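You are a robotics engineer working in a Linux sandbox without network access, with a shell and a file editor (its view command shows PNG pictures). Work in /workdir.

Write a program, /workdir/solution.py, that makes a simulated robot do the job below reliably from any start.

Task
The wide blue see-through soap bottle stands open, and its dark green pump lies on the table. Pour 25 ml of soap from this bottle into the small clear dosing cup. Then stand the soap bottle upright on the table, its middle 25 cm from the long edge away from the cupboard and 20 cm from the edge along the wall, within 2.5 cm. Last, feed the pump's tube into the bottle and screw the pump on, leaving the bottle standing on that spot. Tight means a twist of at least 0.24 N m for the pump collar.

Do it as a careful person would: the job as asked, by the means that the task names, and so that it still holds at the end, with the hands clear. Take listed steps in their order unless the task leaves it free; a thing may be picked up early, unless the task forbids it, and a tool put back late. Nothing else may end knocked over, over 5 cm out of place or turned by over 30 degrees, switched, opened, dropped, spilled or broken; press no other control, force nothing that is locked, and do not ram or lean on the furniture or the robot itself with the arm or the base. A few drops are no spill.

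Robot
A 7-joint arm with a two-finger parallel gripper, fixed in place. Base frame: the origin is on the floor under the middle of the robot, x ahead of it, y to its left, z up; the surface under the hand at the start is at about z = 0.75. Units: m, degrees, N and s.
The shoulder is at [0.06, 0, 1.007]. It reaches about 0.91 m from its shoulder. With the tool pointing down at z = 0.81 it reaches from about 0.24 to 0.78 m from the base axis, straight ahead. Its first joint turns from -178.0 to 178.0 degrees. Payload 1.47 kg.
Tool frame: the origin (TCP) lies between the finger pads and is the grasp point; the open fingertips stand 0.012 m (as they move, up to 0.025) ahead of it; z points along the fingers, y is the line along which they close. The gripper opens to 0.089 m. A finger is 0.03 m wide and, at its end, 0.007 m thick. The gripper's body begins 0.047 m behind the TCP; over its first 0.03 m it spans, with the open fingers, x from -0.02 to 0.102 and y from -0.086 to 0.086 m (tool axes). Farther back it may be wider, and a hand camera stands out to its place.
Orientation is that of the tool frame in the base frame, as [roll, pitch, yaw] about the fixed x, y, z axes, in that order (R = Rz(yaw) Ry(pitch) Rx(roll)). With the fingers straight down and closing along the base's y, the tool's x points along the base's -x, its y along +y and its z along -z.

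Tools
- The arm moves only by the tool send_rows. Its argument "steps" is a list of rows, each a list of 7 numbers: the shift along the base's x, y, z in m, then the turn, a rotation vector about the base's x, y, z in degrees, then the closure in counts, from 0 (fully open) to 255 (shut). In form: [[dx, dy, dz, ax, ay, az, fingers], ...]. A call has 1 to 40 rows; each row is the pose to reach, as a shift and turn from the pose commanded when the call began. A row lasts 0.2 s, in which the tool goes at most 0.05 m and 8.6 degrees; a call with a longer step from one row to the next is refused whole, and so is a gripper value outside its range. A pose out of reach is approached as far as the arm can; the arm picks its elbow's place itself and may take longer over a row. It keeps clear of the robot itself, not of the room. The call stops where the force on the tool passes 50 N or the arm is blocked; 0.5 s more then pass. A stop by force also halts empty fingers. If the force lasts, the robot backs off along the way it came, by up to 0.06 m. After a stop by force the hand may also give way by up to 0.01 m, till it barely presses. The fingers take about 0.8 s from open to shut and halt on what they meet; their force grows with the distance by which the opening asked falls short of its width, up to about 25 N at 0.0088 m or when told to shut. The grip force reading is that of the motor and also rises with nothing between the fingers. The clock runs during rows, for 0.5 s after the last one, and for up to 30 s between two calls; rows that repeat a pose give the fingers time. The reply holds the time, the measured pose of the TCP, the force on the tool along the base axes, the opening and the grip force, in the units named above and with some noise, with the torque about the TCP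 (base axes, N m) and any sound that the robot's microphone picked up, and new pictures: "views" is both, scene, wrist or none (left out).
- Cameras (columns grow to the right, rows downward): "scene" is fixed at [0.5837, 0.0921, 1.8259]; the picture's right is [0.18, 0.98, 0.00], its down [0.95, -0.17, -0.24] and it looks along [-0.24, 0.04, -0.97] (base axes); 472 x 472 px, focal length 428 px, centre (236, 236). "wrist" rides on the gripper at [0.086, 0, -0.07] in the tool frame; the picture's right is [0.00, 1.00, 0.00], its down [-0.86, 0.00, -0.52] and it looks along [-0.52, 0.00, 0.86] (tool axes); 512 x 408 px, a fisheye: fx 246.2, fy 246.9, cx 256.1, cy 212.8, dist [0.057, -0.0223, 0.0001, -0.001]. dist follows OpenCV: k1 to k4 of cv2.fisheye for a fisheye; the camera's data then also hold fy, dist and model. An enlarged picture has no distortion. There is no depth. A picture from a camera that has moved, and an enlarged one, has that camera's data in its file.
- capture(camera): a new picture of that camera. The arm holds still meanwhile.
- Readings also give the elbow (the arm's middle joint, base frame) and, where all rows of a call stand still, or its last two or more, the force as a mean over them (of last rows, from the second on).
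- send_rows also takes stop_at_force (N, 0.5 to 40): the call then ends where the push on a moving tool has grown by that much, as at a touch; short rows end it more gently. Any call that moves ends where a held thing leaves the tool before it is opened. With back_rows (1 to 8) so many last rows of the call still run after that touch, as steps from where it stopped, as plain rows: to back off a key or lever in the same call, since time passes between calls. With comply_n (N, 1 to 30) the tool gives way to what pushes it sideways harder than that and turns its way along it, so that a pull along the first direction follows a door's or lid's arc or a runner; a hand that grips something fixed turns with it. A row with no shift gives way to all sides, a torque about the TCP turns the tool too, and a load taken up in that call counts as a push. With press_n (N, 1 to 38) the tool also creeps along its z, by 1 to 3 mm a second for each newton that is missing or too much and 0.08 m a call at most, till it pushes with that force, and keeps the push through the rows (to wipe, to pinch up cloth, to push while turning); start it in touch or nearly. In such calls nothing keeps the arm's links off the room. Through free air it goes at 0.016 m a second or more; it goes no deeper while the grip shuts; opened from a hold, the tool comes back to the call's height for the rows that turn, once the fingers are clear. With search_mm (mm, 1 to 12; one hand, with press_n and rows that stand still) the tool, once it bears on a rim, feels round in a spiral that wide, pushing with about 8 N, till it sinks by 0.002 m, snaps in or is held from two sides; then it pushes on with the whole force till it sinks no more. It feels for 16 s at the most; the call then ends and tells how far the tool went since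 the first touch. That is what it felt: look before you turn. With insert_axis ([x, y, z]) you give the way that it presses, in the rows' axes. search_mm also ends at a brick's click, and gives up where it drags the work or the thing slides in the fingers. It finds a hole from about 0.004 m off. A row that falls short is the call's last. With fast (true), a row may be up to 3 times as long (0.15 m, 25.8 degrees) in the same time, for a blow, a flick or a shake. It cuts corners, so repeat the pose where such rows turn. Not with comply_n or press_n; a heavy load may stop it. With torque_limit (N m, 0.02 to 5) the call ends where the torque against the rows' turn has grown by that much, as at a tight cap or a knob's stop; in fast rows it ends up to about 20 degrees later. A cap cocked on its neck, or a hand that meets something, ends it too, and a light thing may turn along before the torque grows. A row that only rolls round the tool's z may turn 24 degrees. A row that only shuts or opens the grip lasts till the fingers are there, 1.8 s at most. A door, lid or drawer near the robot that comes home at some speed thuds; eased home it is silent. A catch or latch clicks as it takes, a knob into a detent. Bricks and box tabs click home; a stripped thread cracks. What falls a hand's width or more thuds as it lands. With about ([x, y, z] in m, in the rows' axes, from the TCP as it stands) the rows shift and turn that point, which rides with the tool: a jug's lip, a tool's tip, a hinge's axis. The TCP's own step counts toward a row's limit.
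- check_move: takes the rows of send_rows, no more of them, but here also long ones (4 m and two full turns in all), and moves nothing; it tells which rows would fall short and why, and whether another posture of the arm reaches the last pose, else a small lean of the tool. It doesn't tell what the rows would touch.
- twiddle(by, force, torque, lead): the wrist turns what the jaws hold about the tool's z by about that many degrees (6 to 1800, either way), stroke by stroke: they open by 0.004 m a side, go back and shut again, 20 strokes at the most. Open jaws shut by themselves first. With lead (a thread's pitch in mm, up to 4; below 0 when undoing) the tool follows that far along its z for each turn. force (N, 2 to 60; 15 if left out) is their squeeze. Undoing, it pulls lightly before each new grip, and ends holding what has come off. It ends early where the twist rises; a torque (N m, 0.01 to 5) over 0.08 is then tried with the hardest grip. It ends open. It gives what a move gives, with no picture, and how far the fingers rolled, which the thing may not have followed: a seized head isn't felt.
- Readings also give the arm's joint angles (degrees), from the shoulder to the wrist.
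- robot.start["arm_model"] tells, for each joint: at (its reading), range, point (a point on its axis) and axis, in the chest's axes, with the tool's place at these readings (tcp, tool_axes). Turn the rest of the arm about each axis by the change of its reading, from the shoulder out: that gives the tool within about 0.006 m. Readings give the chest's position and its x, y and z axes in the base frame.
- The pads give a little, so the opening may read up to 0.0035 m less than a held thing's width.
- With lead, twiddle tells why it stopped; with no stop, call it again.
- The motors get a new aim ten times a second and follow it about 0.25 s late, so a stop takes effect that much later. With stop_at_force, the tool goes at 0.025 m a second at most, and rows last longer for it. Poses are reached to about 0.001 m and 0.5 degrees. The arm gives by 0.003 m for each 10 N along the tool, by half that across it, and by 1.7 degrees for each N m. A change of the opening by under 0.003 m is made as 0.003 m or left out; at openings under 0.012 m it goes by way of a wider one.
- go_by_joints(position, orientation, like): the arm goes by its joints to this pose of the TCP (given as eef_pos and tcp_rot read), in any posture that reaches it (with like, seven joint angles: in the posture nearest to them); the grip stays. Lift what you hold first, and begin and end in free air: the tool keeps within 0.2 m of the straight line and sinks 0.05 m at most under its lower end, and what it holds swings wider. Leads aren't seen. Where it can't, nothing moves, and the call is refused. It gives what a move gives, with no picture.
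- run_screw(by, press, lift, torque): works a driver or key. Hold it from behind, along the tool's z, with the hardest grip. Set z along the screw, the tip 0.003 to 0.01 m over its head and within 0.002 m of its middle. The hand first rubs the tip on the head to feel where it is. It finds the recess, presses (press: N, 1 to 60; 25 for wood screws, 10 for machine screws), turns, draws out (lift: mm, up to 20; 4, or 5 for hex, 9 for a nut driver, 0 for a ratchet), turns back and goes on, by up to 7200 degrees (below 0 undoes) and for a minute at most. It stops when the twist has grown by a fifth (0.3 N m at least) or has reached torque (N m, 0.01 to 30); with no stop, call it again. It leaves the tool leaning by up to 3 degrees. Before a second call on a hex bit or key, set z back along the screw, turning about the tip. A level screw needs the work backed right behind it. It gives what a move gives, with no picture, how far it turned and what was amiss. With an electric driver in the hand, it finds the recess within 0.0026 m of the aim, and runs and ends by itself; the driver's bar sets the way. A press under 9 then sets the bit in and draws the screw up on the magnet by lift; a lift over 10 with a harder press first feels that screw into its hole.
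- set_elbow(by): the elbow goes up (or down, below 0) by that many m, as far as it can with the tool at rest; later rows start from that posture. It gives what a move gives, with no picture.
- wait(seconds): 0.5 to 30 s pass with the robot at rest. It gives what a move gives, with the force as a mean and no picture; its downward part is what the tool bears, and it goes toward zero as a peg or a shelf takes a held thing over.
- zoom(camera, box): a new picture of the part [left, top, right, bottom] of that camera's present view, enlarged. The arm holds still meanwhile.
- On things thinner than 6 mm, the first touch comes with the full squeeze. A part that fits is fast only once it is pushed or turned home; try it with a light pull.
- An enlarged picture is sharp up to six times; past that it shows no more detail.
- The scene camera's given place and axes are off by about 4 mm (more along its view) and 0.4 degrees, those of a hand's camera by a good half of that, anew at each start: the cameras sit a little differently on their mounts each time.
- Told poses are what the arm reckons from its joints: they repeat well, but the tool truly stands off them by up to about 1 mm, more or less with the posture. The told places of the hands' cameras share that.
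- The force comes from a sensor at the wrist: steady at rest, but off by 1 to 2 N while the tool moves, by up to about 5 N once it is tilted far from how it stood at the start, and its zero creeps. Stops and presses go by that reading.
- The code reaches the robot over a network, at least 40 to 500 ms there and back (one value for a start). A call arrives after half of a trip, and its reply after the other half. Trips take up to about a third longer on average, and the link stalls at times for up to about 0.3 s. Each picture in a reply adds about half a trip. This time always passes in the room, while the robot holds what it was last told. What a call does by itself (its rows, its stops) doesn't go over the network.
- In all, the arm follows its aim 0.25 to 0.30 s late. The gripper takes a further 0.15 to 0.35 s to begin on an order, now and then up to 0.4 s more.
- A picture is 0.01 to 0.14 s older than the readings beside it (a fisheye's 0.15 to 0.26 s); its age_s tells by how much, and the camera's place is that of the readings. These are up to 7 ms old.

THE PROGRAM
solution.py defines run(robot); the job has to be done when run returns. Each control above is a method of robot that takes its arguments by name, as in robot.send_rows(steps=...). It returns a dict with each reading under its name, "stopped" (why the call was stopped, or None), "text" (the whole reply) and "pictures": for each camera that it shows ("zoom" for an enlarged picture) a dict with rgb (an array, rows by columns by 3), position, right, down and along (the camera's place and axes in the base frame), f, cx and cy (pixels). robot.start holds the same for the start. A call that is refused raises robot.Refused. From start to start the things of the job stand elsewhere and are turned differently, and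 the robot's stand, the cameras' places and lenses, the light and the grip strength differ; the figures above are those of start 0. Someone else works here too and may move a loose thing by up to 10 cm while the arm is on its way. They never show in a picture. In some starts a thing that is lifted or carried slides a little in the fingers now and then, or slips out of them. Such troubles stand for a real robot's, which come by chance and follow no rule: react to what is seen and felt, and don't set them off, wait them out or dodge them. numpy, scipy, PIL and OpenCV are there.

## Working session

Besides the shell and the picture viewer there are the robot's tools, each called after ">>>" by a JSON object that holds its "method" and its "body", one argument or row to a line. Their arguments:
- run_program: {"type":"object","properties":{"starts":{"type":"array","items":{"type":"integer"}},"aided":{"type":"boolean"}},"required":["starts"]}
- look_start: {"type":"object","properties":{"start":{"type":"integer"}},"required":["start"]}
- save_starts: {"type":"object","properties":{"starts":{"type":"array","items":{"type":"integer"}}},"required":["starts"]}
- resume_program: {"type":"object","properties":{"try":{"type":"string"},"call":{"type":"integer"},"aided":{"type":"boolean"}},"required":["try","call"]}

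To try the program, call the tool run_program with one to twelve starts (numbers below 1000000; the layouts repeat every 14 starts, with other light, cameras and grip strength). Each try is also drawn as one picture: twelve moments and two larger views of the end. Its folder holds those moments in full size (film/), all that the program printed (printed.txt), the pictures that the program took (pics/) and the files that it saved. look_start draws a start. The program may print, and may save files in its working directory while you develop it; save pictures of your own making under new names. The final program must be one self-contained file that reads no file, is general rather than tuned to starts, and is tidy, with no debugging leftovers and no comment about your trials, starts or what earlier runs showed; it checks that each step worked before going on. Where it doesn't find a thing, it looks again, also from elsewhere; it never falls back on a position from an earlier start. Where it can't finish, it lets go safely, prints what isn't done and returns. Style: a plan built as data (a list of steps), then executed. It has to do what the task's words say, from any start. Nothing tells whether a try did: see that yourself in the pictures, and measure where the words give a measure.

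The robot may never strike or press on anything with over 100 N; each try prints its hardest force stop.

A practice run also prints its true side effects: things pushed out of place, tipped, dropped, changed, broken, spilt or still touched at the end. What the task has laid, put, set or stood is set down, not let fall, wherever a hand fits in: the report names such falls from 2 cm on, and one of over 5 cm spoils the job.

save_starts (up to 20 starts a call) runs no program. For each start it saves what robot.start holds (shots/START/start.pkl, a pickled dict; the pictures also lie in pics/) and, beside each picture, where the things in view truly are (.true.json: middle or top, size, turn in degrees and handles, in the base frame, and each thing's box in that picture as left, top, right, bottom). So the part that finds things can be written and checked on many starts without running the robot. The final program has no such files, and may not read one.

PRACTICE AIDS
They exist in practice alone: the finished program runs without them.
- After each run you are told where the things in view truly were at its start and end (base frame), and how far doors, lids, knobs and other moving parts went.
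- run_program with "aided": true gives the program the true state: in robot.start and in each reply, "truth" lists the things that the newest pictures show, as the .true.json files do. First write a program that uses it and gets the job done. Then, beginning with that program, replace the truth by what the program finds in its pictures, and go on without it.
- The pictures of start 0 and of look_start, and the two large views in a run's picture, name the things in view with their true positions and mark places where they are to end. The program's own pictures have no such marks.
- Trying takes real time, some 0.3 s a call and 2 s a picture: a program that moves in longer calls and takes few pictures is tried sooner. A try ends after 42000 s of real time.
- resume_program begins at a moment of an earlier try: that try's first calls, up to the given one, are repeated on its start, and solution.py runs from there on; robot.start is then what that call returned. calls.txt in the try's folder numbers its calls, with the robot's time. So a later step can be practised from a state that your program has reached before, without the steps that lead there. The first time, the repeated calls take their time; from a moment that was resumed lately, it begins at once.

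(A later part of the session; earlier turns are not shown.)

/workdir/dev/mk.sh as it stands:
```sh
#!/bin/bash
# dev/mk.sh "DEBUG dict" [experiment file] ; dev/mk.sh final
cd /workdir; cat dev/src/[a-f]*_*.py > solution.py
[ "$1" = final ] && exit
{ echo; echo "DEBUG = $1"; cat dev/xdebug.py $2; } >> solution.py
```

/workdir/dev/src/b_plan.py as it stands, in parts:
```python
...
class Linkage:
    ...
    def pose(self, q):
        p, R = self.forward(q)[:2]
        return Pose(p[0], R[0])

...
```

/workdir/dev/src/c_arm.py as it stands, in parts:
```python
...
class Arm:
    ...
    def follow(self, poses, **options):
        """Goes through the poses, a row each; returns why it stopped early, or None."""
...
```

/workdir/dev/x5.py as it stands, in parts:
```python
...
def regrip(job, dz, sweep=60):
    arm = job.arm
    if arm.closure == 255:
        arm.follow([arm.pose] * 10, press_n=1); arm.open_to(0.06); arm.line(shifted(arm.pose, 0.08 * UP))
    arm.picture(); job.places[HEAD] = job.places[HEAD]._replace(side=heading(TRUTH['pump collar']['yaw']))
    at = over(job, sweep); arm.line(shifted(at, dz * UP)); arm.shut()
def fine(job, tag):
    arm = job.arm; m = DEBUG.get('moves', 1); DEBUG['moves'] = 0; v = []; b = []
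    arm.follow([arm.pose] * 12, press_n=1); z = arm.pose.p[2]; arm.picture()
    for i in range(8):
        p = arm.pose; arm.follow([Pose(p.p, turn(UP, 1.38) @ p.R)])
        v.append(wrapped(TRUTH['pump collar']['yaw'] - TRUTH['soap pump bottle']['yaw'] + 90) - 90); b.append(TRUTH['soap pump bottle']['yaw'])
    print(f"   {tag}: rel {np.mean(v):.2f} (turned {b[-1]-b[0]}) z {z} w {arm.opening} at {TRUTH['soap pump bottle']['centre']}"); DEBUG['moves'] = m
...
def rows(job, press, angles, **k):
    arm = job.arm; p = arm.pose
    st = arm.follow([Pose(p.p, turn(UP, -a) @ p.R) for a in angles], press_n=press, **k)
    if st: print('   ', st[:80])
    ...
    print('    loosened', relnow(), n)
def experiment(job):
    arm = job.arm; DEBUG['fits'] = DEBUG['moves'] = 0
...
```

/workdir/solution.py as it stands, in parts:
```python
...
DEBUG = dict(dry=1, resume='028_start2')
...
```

```bash
cd /workdir && python3 - <<'E'
s=open('dev/x5.py').read()
s=s[:s.index('def experiment')]+'''def experiment(job):
    arm = job.arm; DEBUG['fits'] = DEBUG['moves'] = 0
    for press, step, hold in ((16, 9, 3), (16, 9, 3), (16, 5, 2), (16, 15, 3), (19, 9, 3), (19, 9, 2), (22, 9, 3), (22, 5, 2), (22, 15, 3), (25, 9, 3)):
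        regrip(job, 0.006, 150); z = arm.pose.p[2]
        angles = np.repeat(np.arange(1, 150 // step + 1) * step, hold)[:40]
        arm.follow([arm.pose] * 12, press_n=press); rows(job, press, angles); r = arm.reply
        fine(job, f"{press} {step} {hold} Tz {r['ft_torque'][2]} F {r['force']} slid {(z - arm.pose.p[2]) * 1000:.1f}")
'''
open('dev/x5.py','w').write(s)
E
dev/mk.sh "dict(dry=1, resume='028_start2')" dev/x5.py; python3 -c "import solution"
```

```text
(no output)
```

>>> {"method": "resume_program", "body": {
  "try": "028_start2",
  "call": 150,
  "aided": true
}}

```text
start 2: the program ran to its end; ended at 608 s after 226 calls; force stops 0; side effects: soap bottle is still touched; soap bottle/cap is still touched; picture: runs/037_start2/film.png
truly, at the start (base frame, m): soap pump bottle middle [0.521, 0.189, 0.817], turned -136.0 degrees; dosing cup middle [0.529, 0.003, 0.774], turned 134.0 degrees; table top top [0.75, 0.025, 0.75], turned 0.0 degrees; jar lid middle [0.64, -0.15, 0.779], turned 0.0 degrees; travel jar middle [0.64, -0.15, 0.766], turned 0.0 degrees; soap pump middle [0.706, 0.201, 0.76], slid to -0.0 (shut 0.0, open 0.011); pump swivel middle [0.703, 0.222, 0.763], turned to -0.0 degrees (shut 0.0, open 360.0); pump collar middle [0.704, 0.289, 0.771], turned 0.0 degrees; bottle cap middle [0.65, -0.28, 0.831], turned -85.0 degrees
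truly, at the end (base frame, m): soap pump bottle middle [0.55, 0.43, 0.817], turned 109.0 degrees; dosing cup middle [0.529, 0.003, 0.774], turned 134.0 degrees; table top top [0.75, 0.025, 0.75], turned 0.0 degrees; pump swivel middle [0.55, 0.431, 0.893], turned to -0.0 degrees (shut 0.0, open 360.0); pump collar middle [0.55, 0.43, 0.825], turned -70.0 degrees; soap pump middle [0.552, 0.427, 0.913], slid to -0.0 (shut 0.0, open 0.011); white spray button middle [0.623, 0.496, 0.859], slid to -0.0 (shut 0.0, open 0.005); spray hood middle [0.623, 0.496, 0.856], turned -25.0 degrees; spray top middle [0.623, 0.496, 0.803], turned -25.0 degrees; slim spray bottle middle [0.623, 0.496, 0.795], turned -25.0 degrees; blue spray button middle [0.685, 0.486, 0.874], slid to -0.0 (shut 0.0, open 0.005); spray top middle [0.685, 0.486, 0.811], turned 20.0 degrees; tall spray bottle middle [0.685, 0.486, 0.803], turned 20.0 degrees
truly, parts that move: soap pump slides from 0 (shut) to 11 (open) mm: -0 at the start, -0 to -0 on the way, -0 at the end; pump swivel turns from 0 (shut) to 360 (open) degrees: -0 at the start, -0 to -0 on the way, -0 at the end; white spray button slides from 0 (shut) to 5 (open) mm: -0 at the start, -0 to -0 on the way, -0 at the end; blue spray button slides from 0 (shut) to 5 (open) mm: -0 at the start, -0 to -0 on the way, -0 at the end
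```

```bash
cd /workdir && cut -c1-170 runs/037_start2/log.txt | head -50
```

```text
   16 9 3 Tz 0.17 F [-0.2, 0.2, 15.7] slid 1.2: rel -175.75 (turned 10.0) z 0.897 w 0.0277 at [0.542, 0.451, 0.817]
   16 9 3 Tz 0.14 F [0.9, 0.2, 15.4] slid 1.3: rel -176.62 (turned 10.0) z 0.8963 w 0.0271 at [0.541, 0.447, 0.817]
   16 5 2 Tz 0.12 F [0.5, 0.4, 15.4] slid 1.2: rel -176.62 (turned 10.0) z 0.8976 w 0.0271 at [0.544, 0.445, 0.817]
   16 15 3 Tz 0.1 F [0.2, 0.7, 15.7] slid 1.6: rel -176.50 (turned 9.0) z 0.8963 w 0.0271 at [0.545, 0.446, 0.817]
   19 9 3 Tz 0.15 F [1.0, 1.1, 18.9] slid 2.4: rel -177.50 (turned 9.0) z 0.8959 w 0.0277 at [0.546, 0.443, 0.817]
   19 9 2 Tz 0.1 F [2.0, 2.0, 18.3] slid 2.5: rel -178.12 (turned 10.0) z 0.8953 w 0.0277 at [0.549, 0.44, 0.817]
   22 9 3 Tz 0.18 F [-1.2, -0.1, 21.5] slid 5.9: rel -178.75 (turned 10.0) z 0.892 w 0.0277 at [0.548, 0.439, 0.817]
   22 5 2 Tz 0.2 F [0.3, 0.3, 21.7] slid 3.0: rel -178.88 (turned 9.0) z 0.8953 w 0.0277 at [0.55, 0.436, 0.817]
   22 15 3 Tz 0.22 F [0.4, 0.5, 21.9] slid 3.4: rel -179.50 (turned 9.0) z 0.895 w 0.0277 at [0.55, 0.435, 0.817]
   25 9 3 Tz 0.22 F [-0.9, -1.6, 24.7] slid 13.8: rel -179.25 (turned 9.0) z 0.8853 w 0.0277 at [0.55, 0.43, 0.817]
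```

```bash
cd /workdir; ls dev/src; wc -l dev/src/*; cat dev/mk.sh; cat dev/xdebug.py; cat dev/ed.py
```

```text
a_head.py
b_plan.py
c_arm.py
d1_fit.py
d2_survey.py
d3_things.py
e1_hand.py
e2_job.py
f_plan.py
   90 dev/src/a_head.py
  182 dev/src/b_plan.py
  162 dev/src/c_arm.py
  107 dev/src/d1_fit.py
   79 dev/src/d2_survey.py
  144 dev/src/d3_things.py
  222 dev/src/e1_hand.py
  228 dev/src/e2_job.py
   51 dev/src/f_plan.py
 1265 total
#!/bin/bash
# dev/mk.sh "DEBUG dict" [experiment file] ; dev/mk.sh final
cd /workdir; cat dev/src/[a-f]*_*.py > solution.py
[ "$1" = final ] && exit
{ echo; echo "DEBUG = $1"; cat dev/xdebug.py $2; } >> solution.py


# ======== development wrapper (never part of the final program)
import pickle, time, os, glob
import builtins
LAST = [None]
def print(*a):
    if __name__ == '__main__': return builtins.print(*a)
    with open('log.txt', 'a') as f: builtins.print(*a, file=f)
    if not str(a[0]).startswith((' ', '==')): builtins.print(*a)
np.set_printoptions(precision=4, suppress=True, linewidth=200)
NAMES = {CUP: 'dosing cup', BOTTLE: 'soap pump bottle', PUMP: 'pump swivel', HEAD: 'pump swivel'}
THINGS = dict(CUP=CUP, BOTTLE=BOTTLE, PUMP=PUMP, HEAD=HEAD)
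TRUTH, FITS, J = {}, [], [None]
class Pk(pickle.Pickler):
    def persistent_id(self, o):
        for k, t in THINGS.items():
            if o is t: return k
        if J[0] is not None and o is J[0].arm.robot: return 'robot'
        if type(o).__name__ in ('Job','Room','Arm','Linkage','Planner','View','Survey'):
            if id(o) in self.seen: return ('ref', id(o))
            self.seen[id(o)] = o
            return ('obj', id(o), type(o).__name__, dict(o.__dict__))
        if type(o).__name__ in ('Pose','Lie'): return ('nt', type(o).__name__, list(o))
class Un(pickle.Unpickler):
    def persistent_load(self, k):
        if k == 'robot': return self.robot
        if isinstance(k, str): return THINGS[k]
        if k[0] == 'nt': return globals()[k[1]](*k[2])
        if k[0] == 'ref': return self.seen[k[1]]
        o = self.seen[k[1]] = object.__new__(globals()[k[2]]); o.__dict__.update(k[3]); return o
def save(job, name):
    with open(name, 'wb') as f:
        p = Pk(f); p.seen = {}; p.dump(job)
def say(tag):
    r = J[0].arm.reply
    print(f"   {tag} t {r['t']} p {r['eef_pos']} rot {r['tcp_rot']} F {r.get('mean force', r['force'])} T {r['ft_torque']} w {r['grip_width']} {r['finger_force']} {(r['stopped'] or '')[:90]}")
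_call = Arm.call
def call(self, control, **k):
    r = LAST[0] = _call(self, control, **k)
    for t in r.get('truth', []): TRUTH[t['name']] = t
    if control == 'send_rows' and (r['stopped'] or 'press_n' in k) and DEBUG.get('moves', 1): say(control + str({a: b for a, b in k.items() if a != 'steps'}))
    return r
Arm.call = call
KEPT = [0]
def keep(view, **k):
    KEPT[0] += 1; d = dict(view.__dict__); d['rgb'] = d['rgb'].astype(np.uint8)
    pickle.dump(dict(view=d, pose=list(J[0].arm.pose), truth=dict(TRUTH), t=J[0].arm.reply['t'], cam=J[0].arm.camera_error, **k), open(f'keep_{KEPT[0]:03d}.pkl', 'wb'))
_find = Edges.find
def find(self, thing, guess, *reach):
    t0 = time.process_time(); lie, s = _find(self, thing, guess, *reach); t = TRUTH.get(NAMES[thing]); e = ''
    if t:
        c = lie.base + lie.axis * {CUP: 0.024, BOTTLE: -0.067}.get(thing, 0); e = ((c - np.array(t.get('pivot', t['centre']))) * 1000).round(1)
    pose = J[0].arm.pose; g = in_tool(lie, pose)
    if thing.name in DEBUG.get('keep', ()): keep(self.view, thing=[k for k in THINGS if THINGS[k] is thing][0], guess=list(guess), found=list(lie), held=J[0].held is thing, score=s)
    if DEBUG.get('fits', 1):
        print(f"      fit {thing.name} s {s:.2f} moved {((lie.base - guess.base) * 1000).round(1)} err {e}" + (f" grip {(g.base * 1000).round(1)} th {math.degrees(math.atan2(g.axis[0], g.axis[2])):.1f} y {g.axis[1] * 57:.1f} {g.side.round(1)}" if J[0].held is thing else f" side {bearing(lie.side):.0f} ax {lie.axis.round(2)}" if thing in (PUMP, HEAD) else '') + f" {time.process_time() - t0:.1f}s")
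    return lie, s
Edges.find = find
_read = Job.read_cup
def read_cup(self, confirm=True):
    r = _read(self, confirm)
    print(f"      dose {self.dose:.1f} t {self.arm.reply['t']} tilt {self.tilt if self.held else 0:.1f}")
    return r
Job.read_cup = read_cup
if DEBUG.get('dry'):
    def dry(job):
        azimuth = job.reach({a: [job.pouring(a, tilt) for tilt in (40, 55, 70, 85, 100)] for a in range(-180, 180, 15)}, ignore=CUP, mind_load=True)
        job.confirm(CUP); job.check_firm_grip(); job.dose = 25
    PLAN[:] = [s._replace(act=dry) if s.title.startswith('pour') else s for s in PLAN]
_attempt = attempt
class Stop(Exception): pass
def attempt(job, title, act, refusal):
    if title == DEBUG.get('stop'): raise Stop
    print(f"== {title} t {job.arm.reply['t']}")
    ok = _attempt(job, title, act, refusal)
    if title.startswith('check the hand'): print('   camera', job.arm.camera_error * 1000)
    if title.startswith('measure') and 'table top' in TRUTH and job.spot is not None: print('   spot err', (job.spot - np.array(TRUTH['table top']['top'][:2]) - [-0.22, 0.425]) * 1000)
    if any(title.startswith(k) for k in DEBUG.get('save', ())):
        job.arm.rest(0.5); sv = job.survey
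        save(job, f"state_{job.arm.reply['t']:.1f}.pkl"); print(f"   saved {job.arm.reply['t']:.1f}")
    return ok
_Job, _run = Job, run
def run(robot):
    global Job
    if DEBUG.get('resume'):
        f = glob.glob(f"/workdir/runs/{DEBUG['resume']}/state_{DEBUG.get('state', robot.start['t']):.1f}.pkl") or print('NO STATE', robot.start['t'])
        u = Un(open(f[0], 'rb')); u.robot, u.seen = robot, {}; job = u.load(); job.arm.reply = robot.start
    else:
        job = _Job(robot)
    J[0] = job
    for t in robot.start.get('truth', []): TRUTH[t['name']] = t
    if 'experiment' in globals() and not DEBUG.get('stop'): return experiment(job)
    class Same:
        def __new__(cls, robot): return job
        free_hand = _Job.free_hand
    Job = Same
    try: _run(robot)
    except Stop:
        if 'experiment' in globals(): experiment(job)
    finally: Job = _Job

def quick(job, tag=''):
    v = job.arm.close_up(CUP.balls(job.places[CUP])); e = Edges(v)
    d = CUP.content(job.confirm(CUP, e), v)
    print(f"      level {d:.2f} t {job.arm.reply['t']} {tag}")
    return d
def empty_cup(job):
    """Turns the cup over, so that the report tells how much was in it."""
    arm, base = job.arm, job.places[CUP].base
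    def path(a):
        R = hand_axes(a, 50); g = Pose(base + 0.036 * UP, R)
        return [shifted(g, 0.12 * UP - 0.04 * heading(a)), shifted(g, 0.05 * UP - 0.02 * heading(a)), g, shifted(g, 0.1 * UP)] + [Pose(g.p + 0.14 * UP, R @ turn(UP, r)) for r in (0, 60, 120, 180)]
    arm.open_to(WIDEST)
    a = job.reach({a: path(a) for a in range(-180, 180, 30)}, ignore=CUP)
    P = path(a)
    arm.line(P[1]); arm.line(P[2]); arm.open_to(0.04); say('cup gripped'); arm.line(P[3]); arm.line(P[2]); arm.open_to(WIDEST); arm.line(P[1]); quick(job, 'after lift')
    arm.line(P[2]); arm.open_to(0.04)
    for p in P[3:]: arm.line(p)
    arm.line(Pose(P[-1].p, turn_onto(P[-1].R @ P[2].R.T @ UP, -UP) @ P[-1].R))
    arm.rest(10); arm.picture()

def disc(c, v):
    red, green, blue = np.moveaxis(np.log(v.rgb + 4), -1, 0); y = (green - blue - 1.1 * (red - green)).astype(np.float32)
    hs = np.arange(0.002, 0.04, 0.0001); a = np.radians(np.arange(0, 360, 4)); out = np.c_[np.cos(a), np.sin(a), 0 * a]
    def ringv(dr): return v.sample(y, v.pixels(c.base + hs[:, None, None] * UP + (0.01765 + 0.127 * hs + dr)[:, None, None] * out), 0.)
    h = hs[(ringv(-0.0004) - ringv(0.0004)).mean(1).argmax()]
    return float(np.interp(h + 0.0004, CUP.LEVELS, CUP.MILLILITRES))
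def quick(job, tag='', refit=True):
    v = job.arm.close_up(CUP.balls(job.places[CUP]))
    c = job.confirm(CUP, Edges(v)) if refit else job.places[CUP]
    d = CUP.content(c, v); R = v.axes.T @ job.arm.mount.R
    hand = angle_between(R @ [math.cos(math.radians(35)), 0, -math.sin(math.radians(35))], UP)
    print(f"      level {d:.1f} disc {disc(c, v):.1f} hand {hand:.2f} t {job.arm.reply['t']} {tag}")
    return d
import glob
def sub(a,b,count=1):
    hits=[f for f in sorted(glob.glob('/workdir/dev/src/*.py')) if a in open(f).read()]
    assert len(hits)==1,(hits,a); s=open(hits[0]).read(); assert count==0 or s.count(a)==count,(s.count(a),a); open(hits[0],'w').write(s.replace(a,b))
def cut(a,z,b):
    hits=[f for f in sorted(glob.glob('/workdir/dev/src/*.py')) if a in open(f).read()]
    assert len(hits)==1,(hits,a); s=open(hits[0]).read(); i=s.index(a); j=s.index(z,i+1) if z else len(s); open(hits[0],'w').write(s[:i]+b+s[j:])
```

```bash
cd /workdir; cat dev/src/a_head* dev/src/b_plan* dev/src/c_arm*
```

```text
"""Dose soap into a cup, stand the bottle on its spot, and screw its pump on.

The job is the list PLAN at the end of this file. Each step looks before it acts and checks
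what it did. Lengths are in metres, angles in degrees, places in the robot's base frame.
"""
import math
from collections import Counter, defaultdict, namedtuple

import cv2
import numpy as np
from scipy import ndimage
from scipy.spatial.transform import Rotation

UP = np.array([0.0, 0.0, 1.0])
TABLE_Z = 0.75


class Trouble(Exception):
    """A step did not work; the message says what was seen or felt."""


# ---------------------------------------------------------------- geometry

Pose = namedtuple("Pose", "p R")
Lie = namedtuple("Lie", "base axis side")       # where a thing is, its axis, and a direction across it


def unit(v):
    v = np.asarray(v, float)
    return v / np.linalg.norm(v, axis=-1, keepdims=True)


def turn(axis, degrees):
    return Rotation.from_rotvec(unit(axis) * math.radians(degrees)).as_matrix()


def turn_onto(a, b):
    """The smallest rotation that takes direction a to direction b."""
    return Rotation.align_vectors([unit(b)], [unit(a)])[0].as_matrix()


def angle_between(a, b):
    return math.degrees(math.acos(np.clip(unit(a) @ unit(b), -1, 1)))


def heading(degrees):
    return np.array([math.cos(math.radians(degrees)), math.sin(math.radians(degrees)), 0.0])


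def bearing(v):
    return math.degrees(math.atan2(v[1], v[0]))


def wrapped(degrees):
    return (degrees + 180) % 360 - 180


def on_table(xy, height=0.0):
    return np.array([xy[0], xy[1], TABLE_Z + height])


def hand_axes(azimuth, pitch):
    """Tool axes with the fingers toward `azimuth`, `pitch` below level, the camera above or ahead."""
    ahead, a = heading(azimuth), math.radians(pitch)
    z = ahead * math.cos(a) - UP * math.sin(a)
    x = ahead * math.sin(a) + UP * math.cos(a)
    return np.column_stack([x, np.cross(z, x), z])


def shifted(pose, by):
    return Pose(pose.p + by, pose.R)


def between(a, b, shares):
    spin = Rotation.from_matrix(b.R @ a.R.T).as_rotvec()
    return [Pose(a.p + (b.p - a.p) * s, Rotation.from_rotvec(spin * s).as_matrix() @ a.R) for s in shares]


def in_tool(lie, pose):
    return Lie((lie.base - pose.p) @ pose.R, lie.axis @ pose.R, lie.side @ pose.R)


def in_room(lie, pose):
    return Lie(pose.p + lie.base @ pose.R.T, lie.axis @ pose.R.T, lie.side @ pose.R.T)


def varied(lie, rows):
    """Lies near a given one: rows of a shift, a tilt as a rotation vector, and a roll about the axis."""
    spin = Rotation.from_rotvec(rows[..., 3:6], degrees=True) * Rotation.from_rotvec(rows[..., 6:] * lie.axis, degrees=True)
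    return Lie(lie.base + rows[..., :3], spin.apply(lie.axis), spin.apply(lie.side))

# ---------------------------------------------------------------- postures and clearance

# Balls (x, y, z, radius) in the tool's frame that cover the hand and its camera.
HAND_BALLS = np.array([
    [0, 0, -0.125, 0.048], [0, 0.028, -0.078, 0.038], [0, -0.028, -0.078, 0.038], [-0.04, 0, -0.10, 0.025],
    [0, 0.062, -0.050, 0.028], [0, -0.062, -0.050, 0.028], [0, 0.05, -0.002, 0.018], [0, -0.05, -0.002, 0.018],
    [0.086, 0, -0.072, 0.026], [0.06, 0, -0.115, 0.022]])
MAST = np.array([-0.11, 0.168])      # the post on the robot's stand
MAST_RADIUS = 0.03


class Linkage:
    """Forward and inverse kinematics of the arm, for many postures at once."""

    def __init__(self, start):
        model, chest = start["arm_model"], np.array(start["chest position"])
        self.zero, self.limits = np.array(model["at"]), np.array(model["range"])
        self.points, self.axes = np.array(model["point"]) + chest, unit(model["axis"])
        self.tool = Pose(np.array(model["tcp"]) + chest,
                         Rotation.from_matrix(np.array(model["tool_axes"]).T).as_matrix())
        self.shoulder = self.points[1]

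    def forward(self, q):
        """Tool places, tool axes, joint places and joint axes of the postures q."""
        q = np.atleast_2d(q)
        R, shift = np.tile(np.eye(3), (len(q), 1, 1)), np.zeros((len(q), 3))
        points, axes = np.empty((len(q), 7, 3)), np.empty((len(q), 7, 3))
        for i in range(7):
            points[:, i], axes[:, i] = R @ self.points[i] + shift, R @ self.axes[i]
            a = np.radians(q[:, i] - self.zero[i])[:, None, None]
            k = np.cross(np.eye(3), self.axes[i])
            R = R @ (np.eye(3) + np.sin(a) * k + (1 - np.cos(a)) * (k @ k))
            shift = points[:, i] - R @ self.points[i]
        return R @ self.tool.p + shift, R @ self.tool.R, points, axes

    def pose(self, q):
        p, R = self.forward(q)[:2]
        return Pose(p[0], R[0])

    def solve(self, p, R, q, rounds):
        """Postures near q that reach the poses (p, R), and which of them do."""
        for _ in range(rounds):
            here, axes_here, points, axes = self.forward(q)
            spin = Rotation.from_matrix(R @ axes_here.transpose(0, 2, 1)).as_rotvec()
            miss = np.hstack([p - here, 0.3 * spin])
            size = np.linalg.norm(miss, axis=1)
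            J = np.concatenate([np.cross(axes, here[:, None] - points), 0.3 * axes], axis=2)
            wish = miss * np.minimum(1, 0.1 / (size + 1e-9))[:, None]
            step = J @ np.linalg.solve(J.transpose(0, 2, 1) @ J + 3e-4 * np.eye(6), wish[..., None])
            q = np.clip(q + np.degrees(step[..., 0]), *self.limits.T)
        return q, size < 0.001

    def slack(self, q):
        return np.minimum(q - self.limits[:, 0], self.limits[:, 1] - q).min(axis=-1)

    def balls(self, q, tool_balls):
        """Middles and radii of balls that cover the arm (first eight) and the hand."""
        p, R, points, _ = self.forward(q)
        shoulder, upper, elbow, wrist, flange = (points[:, i] for i in (1, 2, 3, 5, 6))
        motor = flange - 0.09 * R[:, :, 2]
        arm = [(shoulder + upper) / 2, elbow, 0.7 * elbow + 0.3 * wrist, 0.45 * elbow + 0.55 * wrist,
               0.2 * elbow + 0.8 * wrist, wrist, motor, flange - 0.03 * R[:, :, 2]]
        hand = p[:, None] + tool_balls[:, :3] @ R.transpose(0, 2, 1)
        radii = np.r_[0.075, 0.09, 0.085, 0.08, 0.065, 0.07, 0.06, 0.048, tool_balls[:, 3]]
        return np.concatenate([np.stack(arm, axis=1), hand], axis=1), radii


class Room:
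    """What the arm has to keep clear of: table, wall, mast, clutter and the things of the job."""

    CELL = 0.01
    LOW, HIGH = np.array([0.1, -0.7, TABLE_Z]), np.array([1.1, 0.8, TABLE_Z + 0.4])

    def __init__(self):
        self.wall = (np.array([0.0, 1.0]), 0.52)        # outward normal and offset; cautious till seen
        self.unseen_top = TABLE_Z + 0.17                # how high things may stand till they are seen
        self.heights, self.clutter = np.inf, None
        self.things = {}                                # thing: balls that cover it

    @classmethod
    def grid(cls, cell):
        x, y = np.meshgrid(*(np.arange(low, high + cell / 2, cell) for low, high in zip(cls.LOW[:2], cls.HIGH[:2])), indexing="ij")
        return np.dstack([x, y, np.full_like(x, TABLE_Z)])

    def set_clutter(self, heights):
        levels = (np.arange(round((self.HIGH[2] - self.LOW[2]) / self.CELL) + 1) - 0.5) * self.CELL
        solid = (levels <= heights[..., None]) & (heights[..., None] > 0)
        solid[0, 0, 0] = True
        self.heights, self.unseen_top = heights, TABLE_Z
        self.clutter = ndimage.distance_transform_edt(~solid) * self.CELL - self.CELL / 2

    def put(self, thing, balls):
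        """Makes a thing an obstacle of its own, and no longer part of the clutter."""
        self.things[thing] = balls
        gaps = np.linalg.norm(self.grid(self.CELL)[..., None, :2] - balls[:, :2], axis=-1) - balls[:, 3]
        self.set_clutter(np.where(gaps.min(axis=-1) < 0.018, 0.0, self.heights))

    def distance(self, X, ignore=None):
        """Distance of the points X from the nearest obstacle."""
        d = np.minimum(X[..., 2] - self.unseen_top, self.wall[1] - X[..., :2] @ self.wall[0])
        d = np.minimum(d, np.linalg.norm(X[..., :2] - MAST, axis=-1) - MAST_RADIUS)
        if self.clutter is not None:
            cells = np.moveaxis((X - self.LOW) / self.CELL, -1, 0)
            d = np.minimum(d, ndimage.map_coordinates(self.clutter, cells, order=1, cval=1.0))
        for thing, balls in self.things.items():
            for ball in balls if thing is not ignore else ():
                d = np.minimum(d, np.linalg.norm(X - ball[:3], axis=-1) - ball[3])
        return d


Choice = namedtuple("Choice", "cost key q")


class Planner:
    """Picks postures for straight moves, and routes through free air between postures."""

    def __init__(self, linkage, room):
        self.linkage, self.room = linkage, room
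        self.random = np.random.default_rng(1)

    def clearance(self, q, tool_balls, ignore=None):
        X, radii = self.linkage.balls(q, tool_balls)
        free = (self.room.distance(X, ignore) - radii).min(axis=1)
        shoulder = self.linkage.shoulder
        far, far_radii = X[:, 5:], radii[5:]
        column = np.hypot(np.linalg.norm(far[..., :2] - shoulder[:2], axis=-1), np.maximum(far[..., 2] - shoulder[2], 0))
        upper_arm = np.linalg.norm(far - X[:, :1], axis=-1)
        return np.minimum(free, (np.minimum(column - 0.06, upper_arm - 0.05) - far_radii).min(axis=1))

    def choices(self, paths, q_now, tool_balls, ignore=None, seeds=24):
        """Ranks the paths ({key: poses}, all equally long) with a posture to begin each in."""
        keys = [key for key in paths for _ in range(seeds)]
        p = np.array([[pose.p for pose in paths[key]] for key in keys])
        R = np.array([[pose.R for pose in paths[key]] for key in keys])
        q = self.random.uniform(-1, 1, (len(keys), 7)) * [25, 25, 15, 35, 130, 80, 170] + [0, 20, 0, 105, 0, 30, 0]
        q[:, 0] += np.degrees(np.arctan2(p[:, 0, 1], p[:, 0, 0] - self.linkage.shoulder[0]))
        q[::seeds] = q_now
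        first, good = self.linkage.solve(p[:, 0], R[:, 0], q, 40)
        q, free, slack, effort = first, np.inf, np.inf, 0.0
        for i in range(p.shape[1]):
            before = q
            q, reached = self.linkage.solve(p[:, i], R[:, i], q, 8)
            good &= reached & (np.abs(q - before).max(axis=1) < 45)
            effort = effort + np.abs(q - before).max(axis=1)
            free = np.minimum(free, self.clearance(q, tool_balls, ignore))
            slack = np.minimum(slack, self.linkage.slack(q))
        good &= (free > 0.002) & (slack > 4)
        cost = (np.maximum(0, 0.04 - free) * 100 + np.maximum(0, 25 - slack) / 8 + np.abs(first[:, 2]) / 50
                + effort / 150 + np.abs(first - q_now) @ [1, 1, 1, 1, 1, 1, 0.4] / 200)
        return [Choice(cost[i], keys[i], first[i]) for i in np.argsort(cost) if good[i]]

    def route(self, q_from, q_to, tool_balls, upright=None):
        """Postures to pass on the way, or None. `upright` is (direction in the tool, greatest tilt)."""
        ends = self.clearance(np.array([q_from, q_to]), tool_balls)
        shares = np.linspace(0, 1, 14)[:, None]
        needed = np.minimum(0.015, ends.min() - 0.004)

        def judge(vias):
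            nodes = np.concatenate([np.tile(q_from, (len(vias), 1, 1)), vias, np.tile(q_to, (len(vias), 1, 1))], axis=1)
            legs = np.diff(nodes, axis=1)
            q = (nodes[:, :-1, None] + shares * legs[:, :, None]).reshape(-1, 7)
            free = self.clearance(q, tool_balls).reshape(len(vias), -1)
            fault = np.maximum(0, needed - free).max(axis=1) * 100
            if upright is not None:
                tilt = np.degrees(np.arccos(np.clip(self.linkage.forward(q)[1][:, 2] @ upright[0], -1, 1)))
                fault += np.maximum(0, tilt.reshape(len(vias), -1) - upright[1]).max(axis=1) / 10
            length = np.linalg.norm(legs * [2, 2, 1, 1.5, 1, 1, 0.5], axis=2).sum(axis=1)
            return 20 * fault + 60 * np.maximum(0, 0.04 - free).mean(axis=1) + length / 200, fault, free.min(axis=1)

        best = q_from + np.array([[1 / 3], [2 / 3]]) * (q_to - q_from)
        cost, fault, free = (value[0] for value in judge(best[None]))
        if fault == 0 and free >= min(0.03, ends.min() - 0.002):
            return [q_to]
        for spread in (30, 30, 20, 20, 12, 12, 8, 8, 4, 4):
            vias = best + self.random.normal(0, 1, (120, 2, 7)) * self.random.uniform(0.2, 1, (120, 1, 1)) * spread
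            vias = np.clip(vias, self.linkage.limits[:, 0] + 6, self.linkage.limits[:, 1] - 6)
            costs, faults, _ = judge(vias)
            if costs.min() < cost:
                best, cost, fault = vias[costs.argmin()], costs.min(), faults[costs.argmin()]
        return [*best, q_to] if fault == 0 else None


# ---------------------------------------------------------------- the robot

WIDEST = 0.0888


class View:
    """A picture with its camera."""

    def __init__(self, picture):
        self.rgb = np.asarray(picture["rgb"], np.float32)
        self.position = np.array(picture["position"], float)
        self.axes = unit([picture["right"], picture["down"], picture["along"]])
        self.focal = np.array([picture["f"], picture.get("fy", picture["f"])])
        self.centre = np.array([picture["cx"], picture["cy"]])
        self.bend = picture["dist"] if picture.get("model") == "fisheye" else None
        self.size = np.array(self.rgb.shape[1::-1])

    def pixels(self, X):
        c = (np.asarray(X) - self.position) @ self.axes.T
        if self.bend is None:
            return self.centre - 0.5 + self.focal * c[..., :2] / np.maximum(c[..., 2:], 1e-6)
        r = np.maximum(np.linalg.norm(c[..., :2], axis=-1, keepdims=True), 1e-9)
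        return self.centre - 0.5 + self.focal * c[..., :2] / r * self.bent(np.arctan2(r, c[..., 2:]))

    def bent(self, a):
        return a * np.polyval([*self.bend[::-1], 1], np.minimum(a, 1.4) ** 2)

    def rays(self):
        """The direction in which each pixel looks."""
        xy = (np.dstack(np.meshgrid(*map(np.arange, self.size))) + 0.5 - self.centre) / self.focal
        if self.bend is None:
            return unit(np.concatenate([xy, np.ones_like(xy[..., :1])], axis=-1)) @ self.axes
        r = np.maximum(np.linalg.norm(xy, axis=-1, keepdims=True), 1e-9)
        angles = np.linspace(0, 1.5, 300)
        a = np.interp(r, self.bent(angles), angles)
        return np.concatenate([xy / r * np.sin(a), np.cos(a)], axis=-1) @ self.axes

    def on_table(self):
        """Where each pixel's ray meets the table's plane."""
        rays = self.rays()
        return self.position + rays * (TABLE_Z - self.position[2]) / np.minimum(rays[..., 2:], -1e-3)

    def sample(self, image, uv, outside=np.nan):
        """Values of an image of this view's size at the pixels uv."""
        flat = np.asarray(uv, np.float32).reshape(-1, 2)
        rows = np.resize(flat, (len(flat) // 1024 + 1, 1024, 2))
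        values = cv2.remap(image, rows, None, cv2.INTER_LINEAR, borderValue=(outside,) * 4)
        return values.reshape(-1, *image.shape[2:])[:len(flat)].reshape(*np.shape(uv)[:-1], *image.shape[2:])


class Arm:
    """The robot's controls in terms of poses and postures."""

    def __init__(self, robot, room):
        self.robot = robot
        self.linkage = Linkage(robot.start)
        self.planner = Planner(self.linkage, room)
        self.closure = 0
        self.reply = robot.start
        self.lens = View(robot.start["pictures"]["wrist"])
        self.mount = Pose((self.lens.position - self.pose.p) @ self.pose.R, self.lens.axes @ self.pose.R)
        self.camera_error = np.zeros(3)         # how far the hand's camera sits from its told place

    @property
    def pose(self):
        return Pose(np.array(self.reply["eef_pos"]), Rotation.from_euler("xyz", self.reply["tcp_rot"], degrees=True).as_matrix())

    @property
    def q(self):
        return np.array(self.reply["joint angles"])

    @property
    def opening(self):
        return self.reply["grip_width"]

    def call(self, control, **arguments):
        reply = getattr(self.robot, control)(**arguments)
        if "eef_pos" in reply:
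            self.reply = reply
        return reply

    def follow(self, poses, **options):
        """Goes through the poses, a row each; returns why it stopped early, or None."""
        for i in range(0, len(poses), 40):
            here = self.pose
            rows = [[*(pose.p - here.p).tolist(), *Rotation.from_matrix(pose.R @ here.R.T).as_rotvec(degrees=True).tolist(),
                     self.closure] for pose in poses[i:i + 40]]
            stopped = self.call("send_rows", steps=rows, **options)["stopped"]
            if stopped:
                return stopped
        return None

    def line(self, goal, stride=0.03, **options):
        """Goes straight to a pose, easing in and out."""
        here = self.pose
        spin = math.degrees(Rotation.from_matrix(goal.R @ here.R.T).magnitude())
        count = math.ceil(1.5 * max(np.linalg.norm(goal.p - here.p) / stride, spin / 6, 0.1))
        s = np.arange(1, count + 1) / count
        return self.follow(between(here, goal, s * s * (3 - 2 * s)), **options)

    def move(self, goal, stride=0.03):
        """A straight move that nothing may stop."""
        stopped = self.line(goal, stride)
        if stopped or np.linalg.norm(self.pose.p - goal.p) > 0.006:
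            raise Trouble(f"a move did not arrive: {stopped}")

    def travel(self, q_goal, tool_balls, upright=None):
        """Goes through free air to a posture; returns whether it got there."""
        route = self.planner.route(self.q, q_goal, tool_balls, upright)
        if route is None:
            return False
        for q_from, q_to in zip([self.q, *route], route):
            hops = math.ceil(max(np.abs((q_to - q_from) / [50, 40, 50, 50, 50, 50, 120]).max(), 0.01))
            for i in range(1, hops + 1):
                if not self.hop(q_from + (q_to - q_from) * i / hops):
                    return False
        return True

    def hop(self, q):
        pose = self.linkage.pose(q)
        try:
            reply = self.call("go_by_joints", position=pose.p.tolist(), like=q.tolist(),
                              orientation=Rotation.from_matrix(pose.R).as_euler("xyz", degrees=True).tolist())
        except self.robot.Refused:
            return False
        if reply["stopped"]:
            raise Trouble(f"a move did not arrive: {reply['stopped']}")
        return True

    def open_to(self, width):
        self.closure = int(round(255 * (1 - min(width, WIDEST) / WIDEST)))
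        self.call("send_rows", steps=[[0, 0, 0, 0, 0, 0, self.closure]])

    def shut(self):
        self.open_to(0.0)

    def rest(self, seconds):
        self.call("wait", seconds=seconds)

    def overview(self):
        return View(self.call("capture", camera="scene")["pictures"]["scene"])

    def picture(self):
        return self.corrected(self.call("capture", camera="wrist")["pictures"]["wrist"])

    def close_up(self, balls):
        """An enlarged picture from the hand's camera that takes in these balls."""
        pose, lens = self.pose, self.lens
        lens.position, lens.axes = pose.p + pose.R @ self.mount.p, self.mount.R @ pose.R.T
        middles = lens.pixels(balls[:, :3])
        radii = lens.focal[0] * np.arctan((balls[:, 3:] + 0.008) / np.linalg.norm(balls[:, :3] - lens.position, axis=1, keepdims=True))
        low, high = (middles - radii).min(axis=0), (middles + radii).max(axis=0)
        half = np.clip((high - low).max() / 2, 42, 190)
        u, v = np.clip((low + high) / 2, half, lens.size - half)
        box = [int(u - half), int(v - half), int(u + half), int(v + half)]
        return self.corrected(self.call("zoom", camera="wrist", box=box)["pictures"]["zoom"])

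    def corrected(self, picture):
        view = View(picture)
        view.position -= self.pose.R @ self.camera_error
        return view
```

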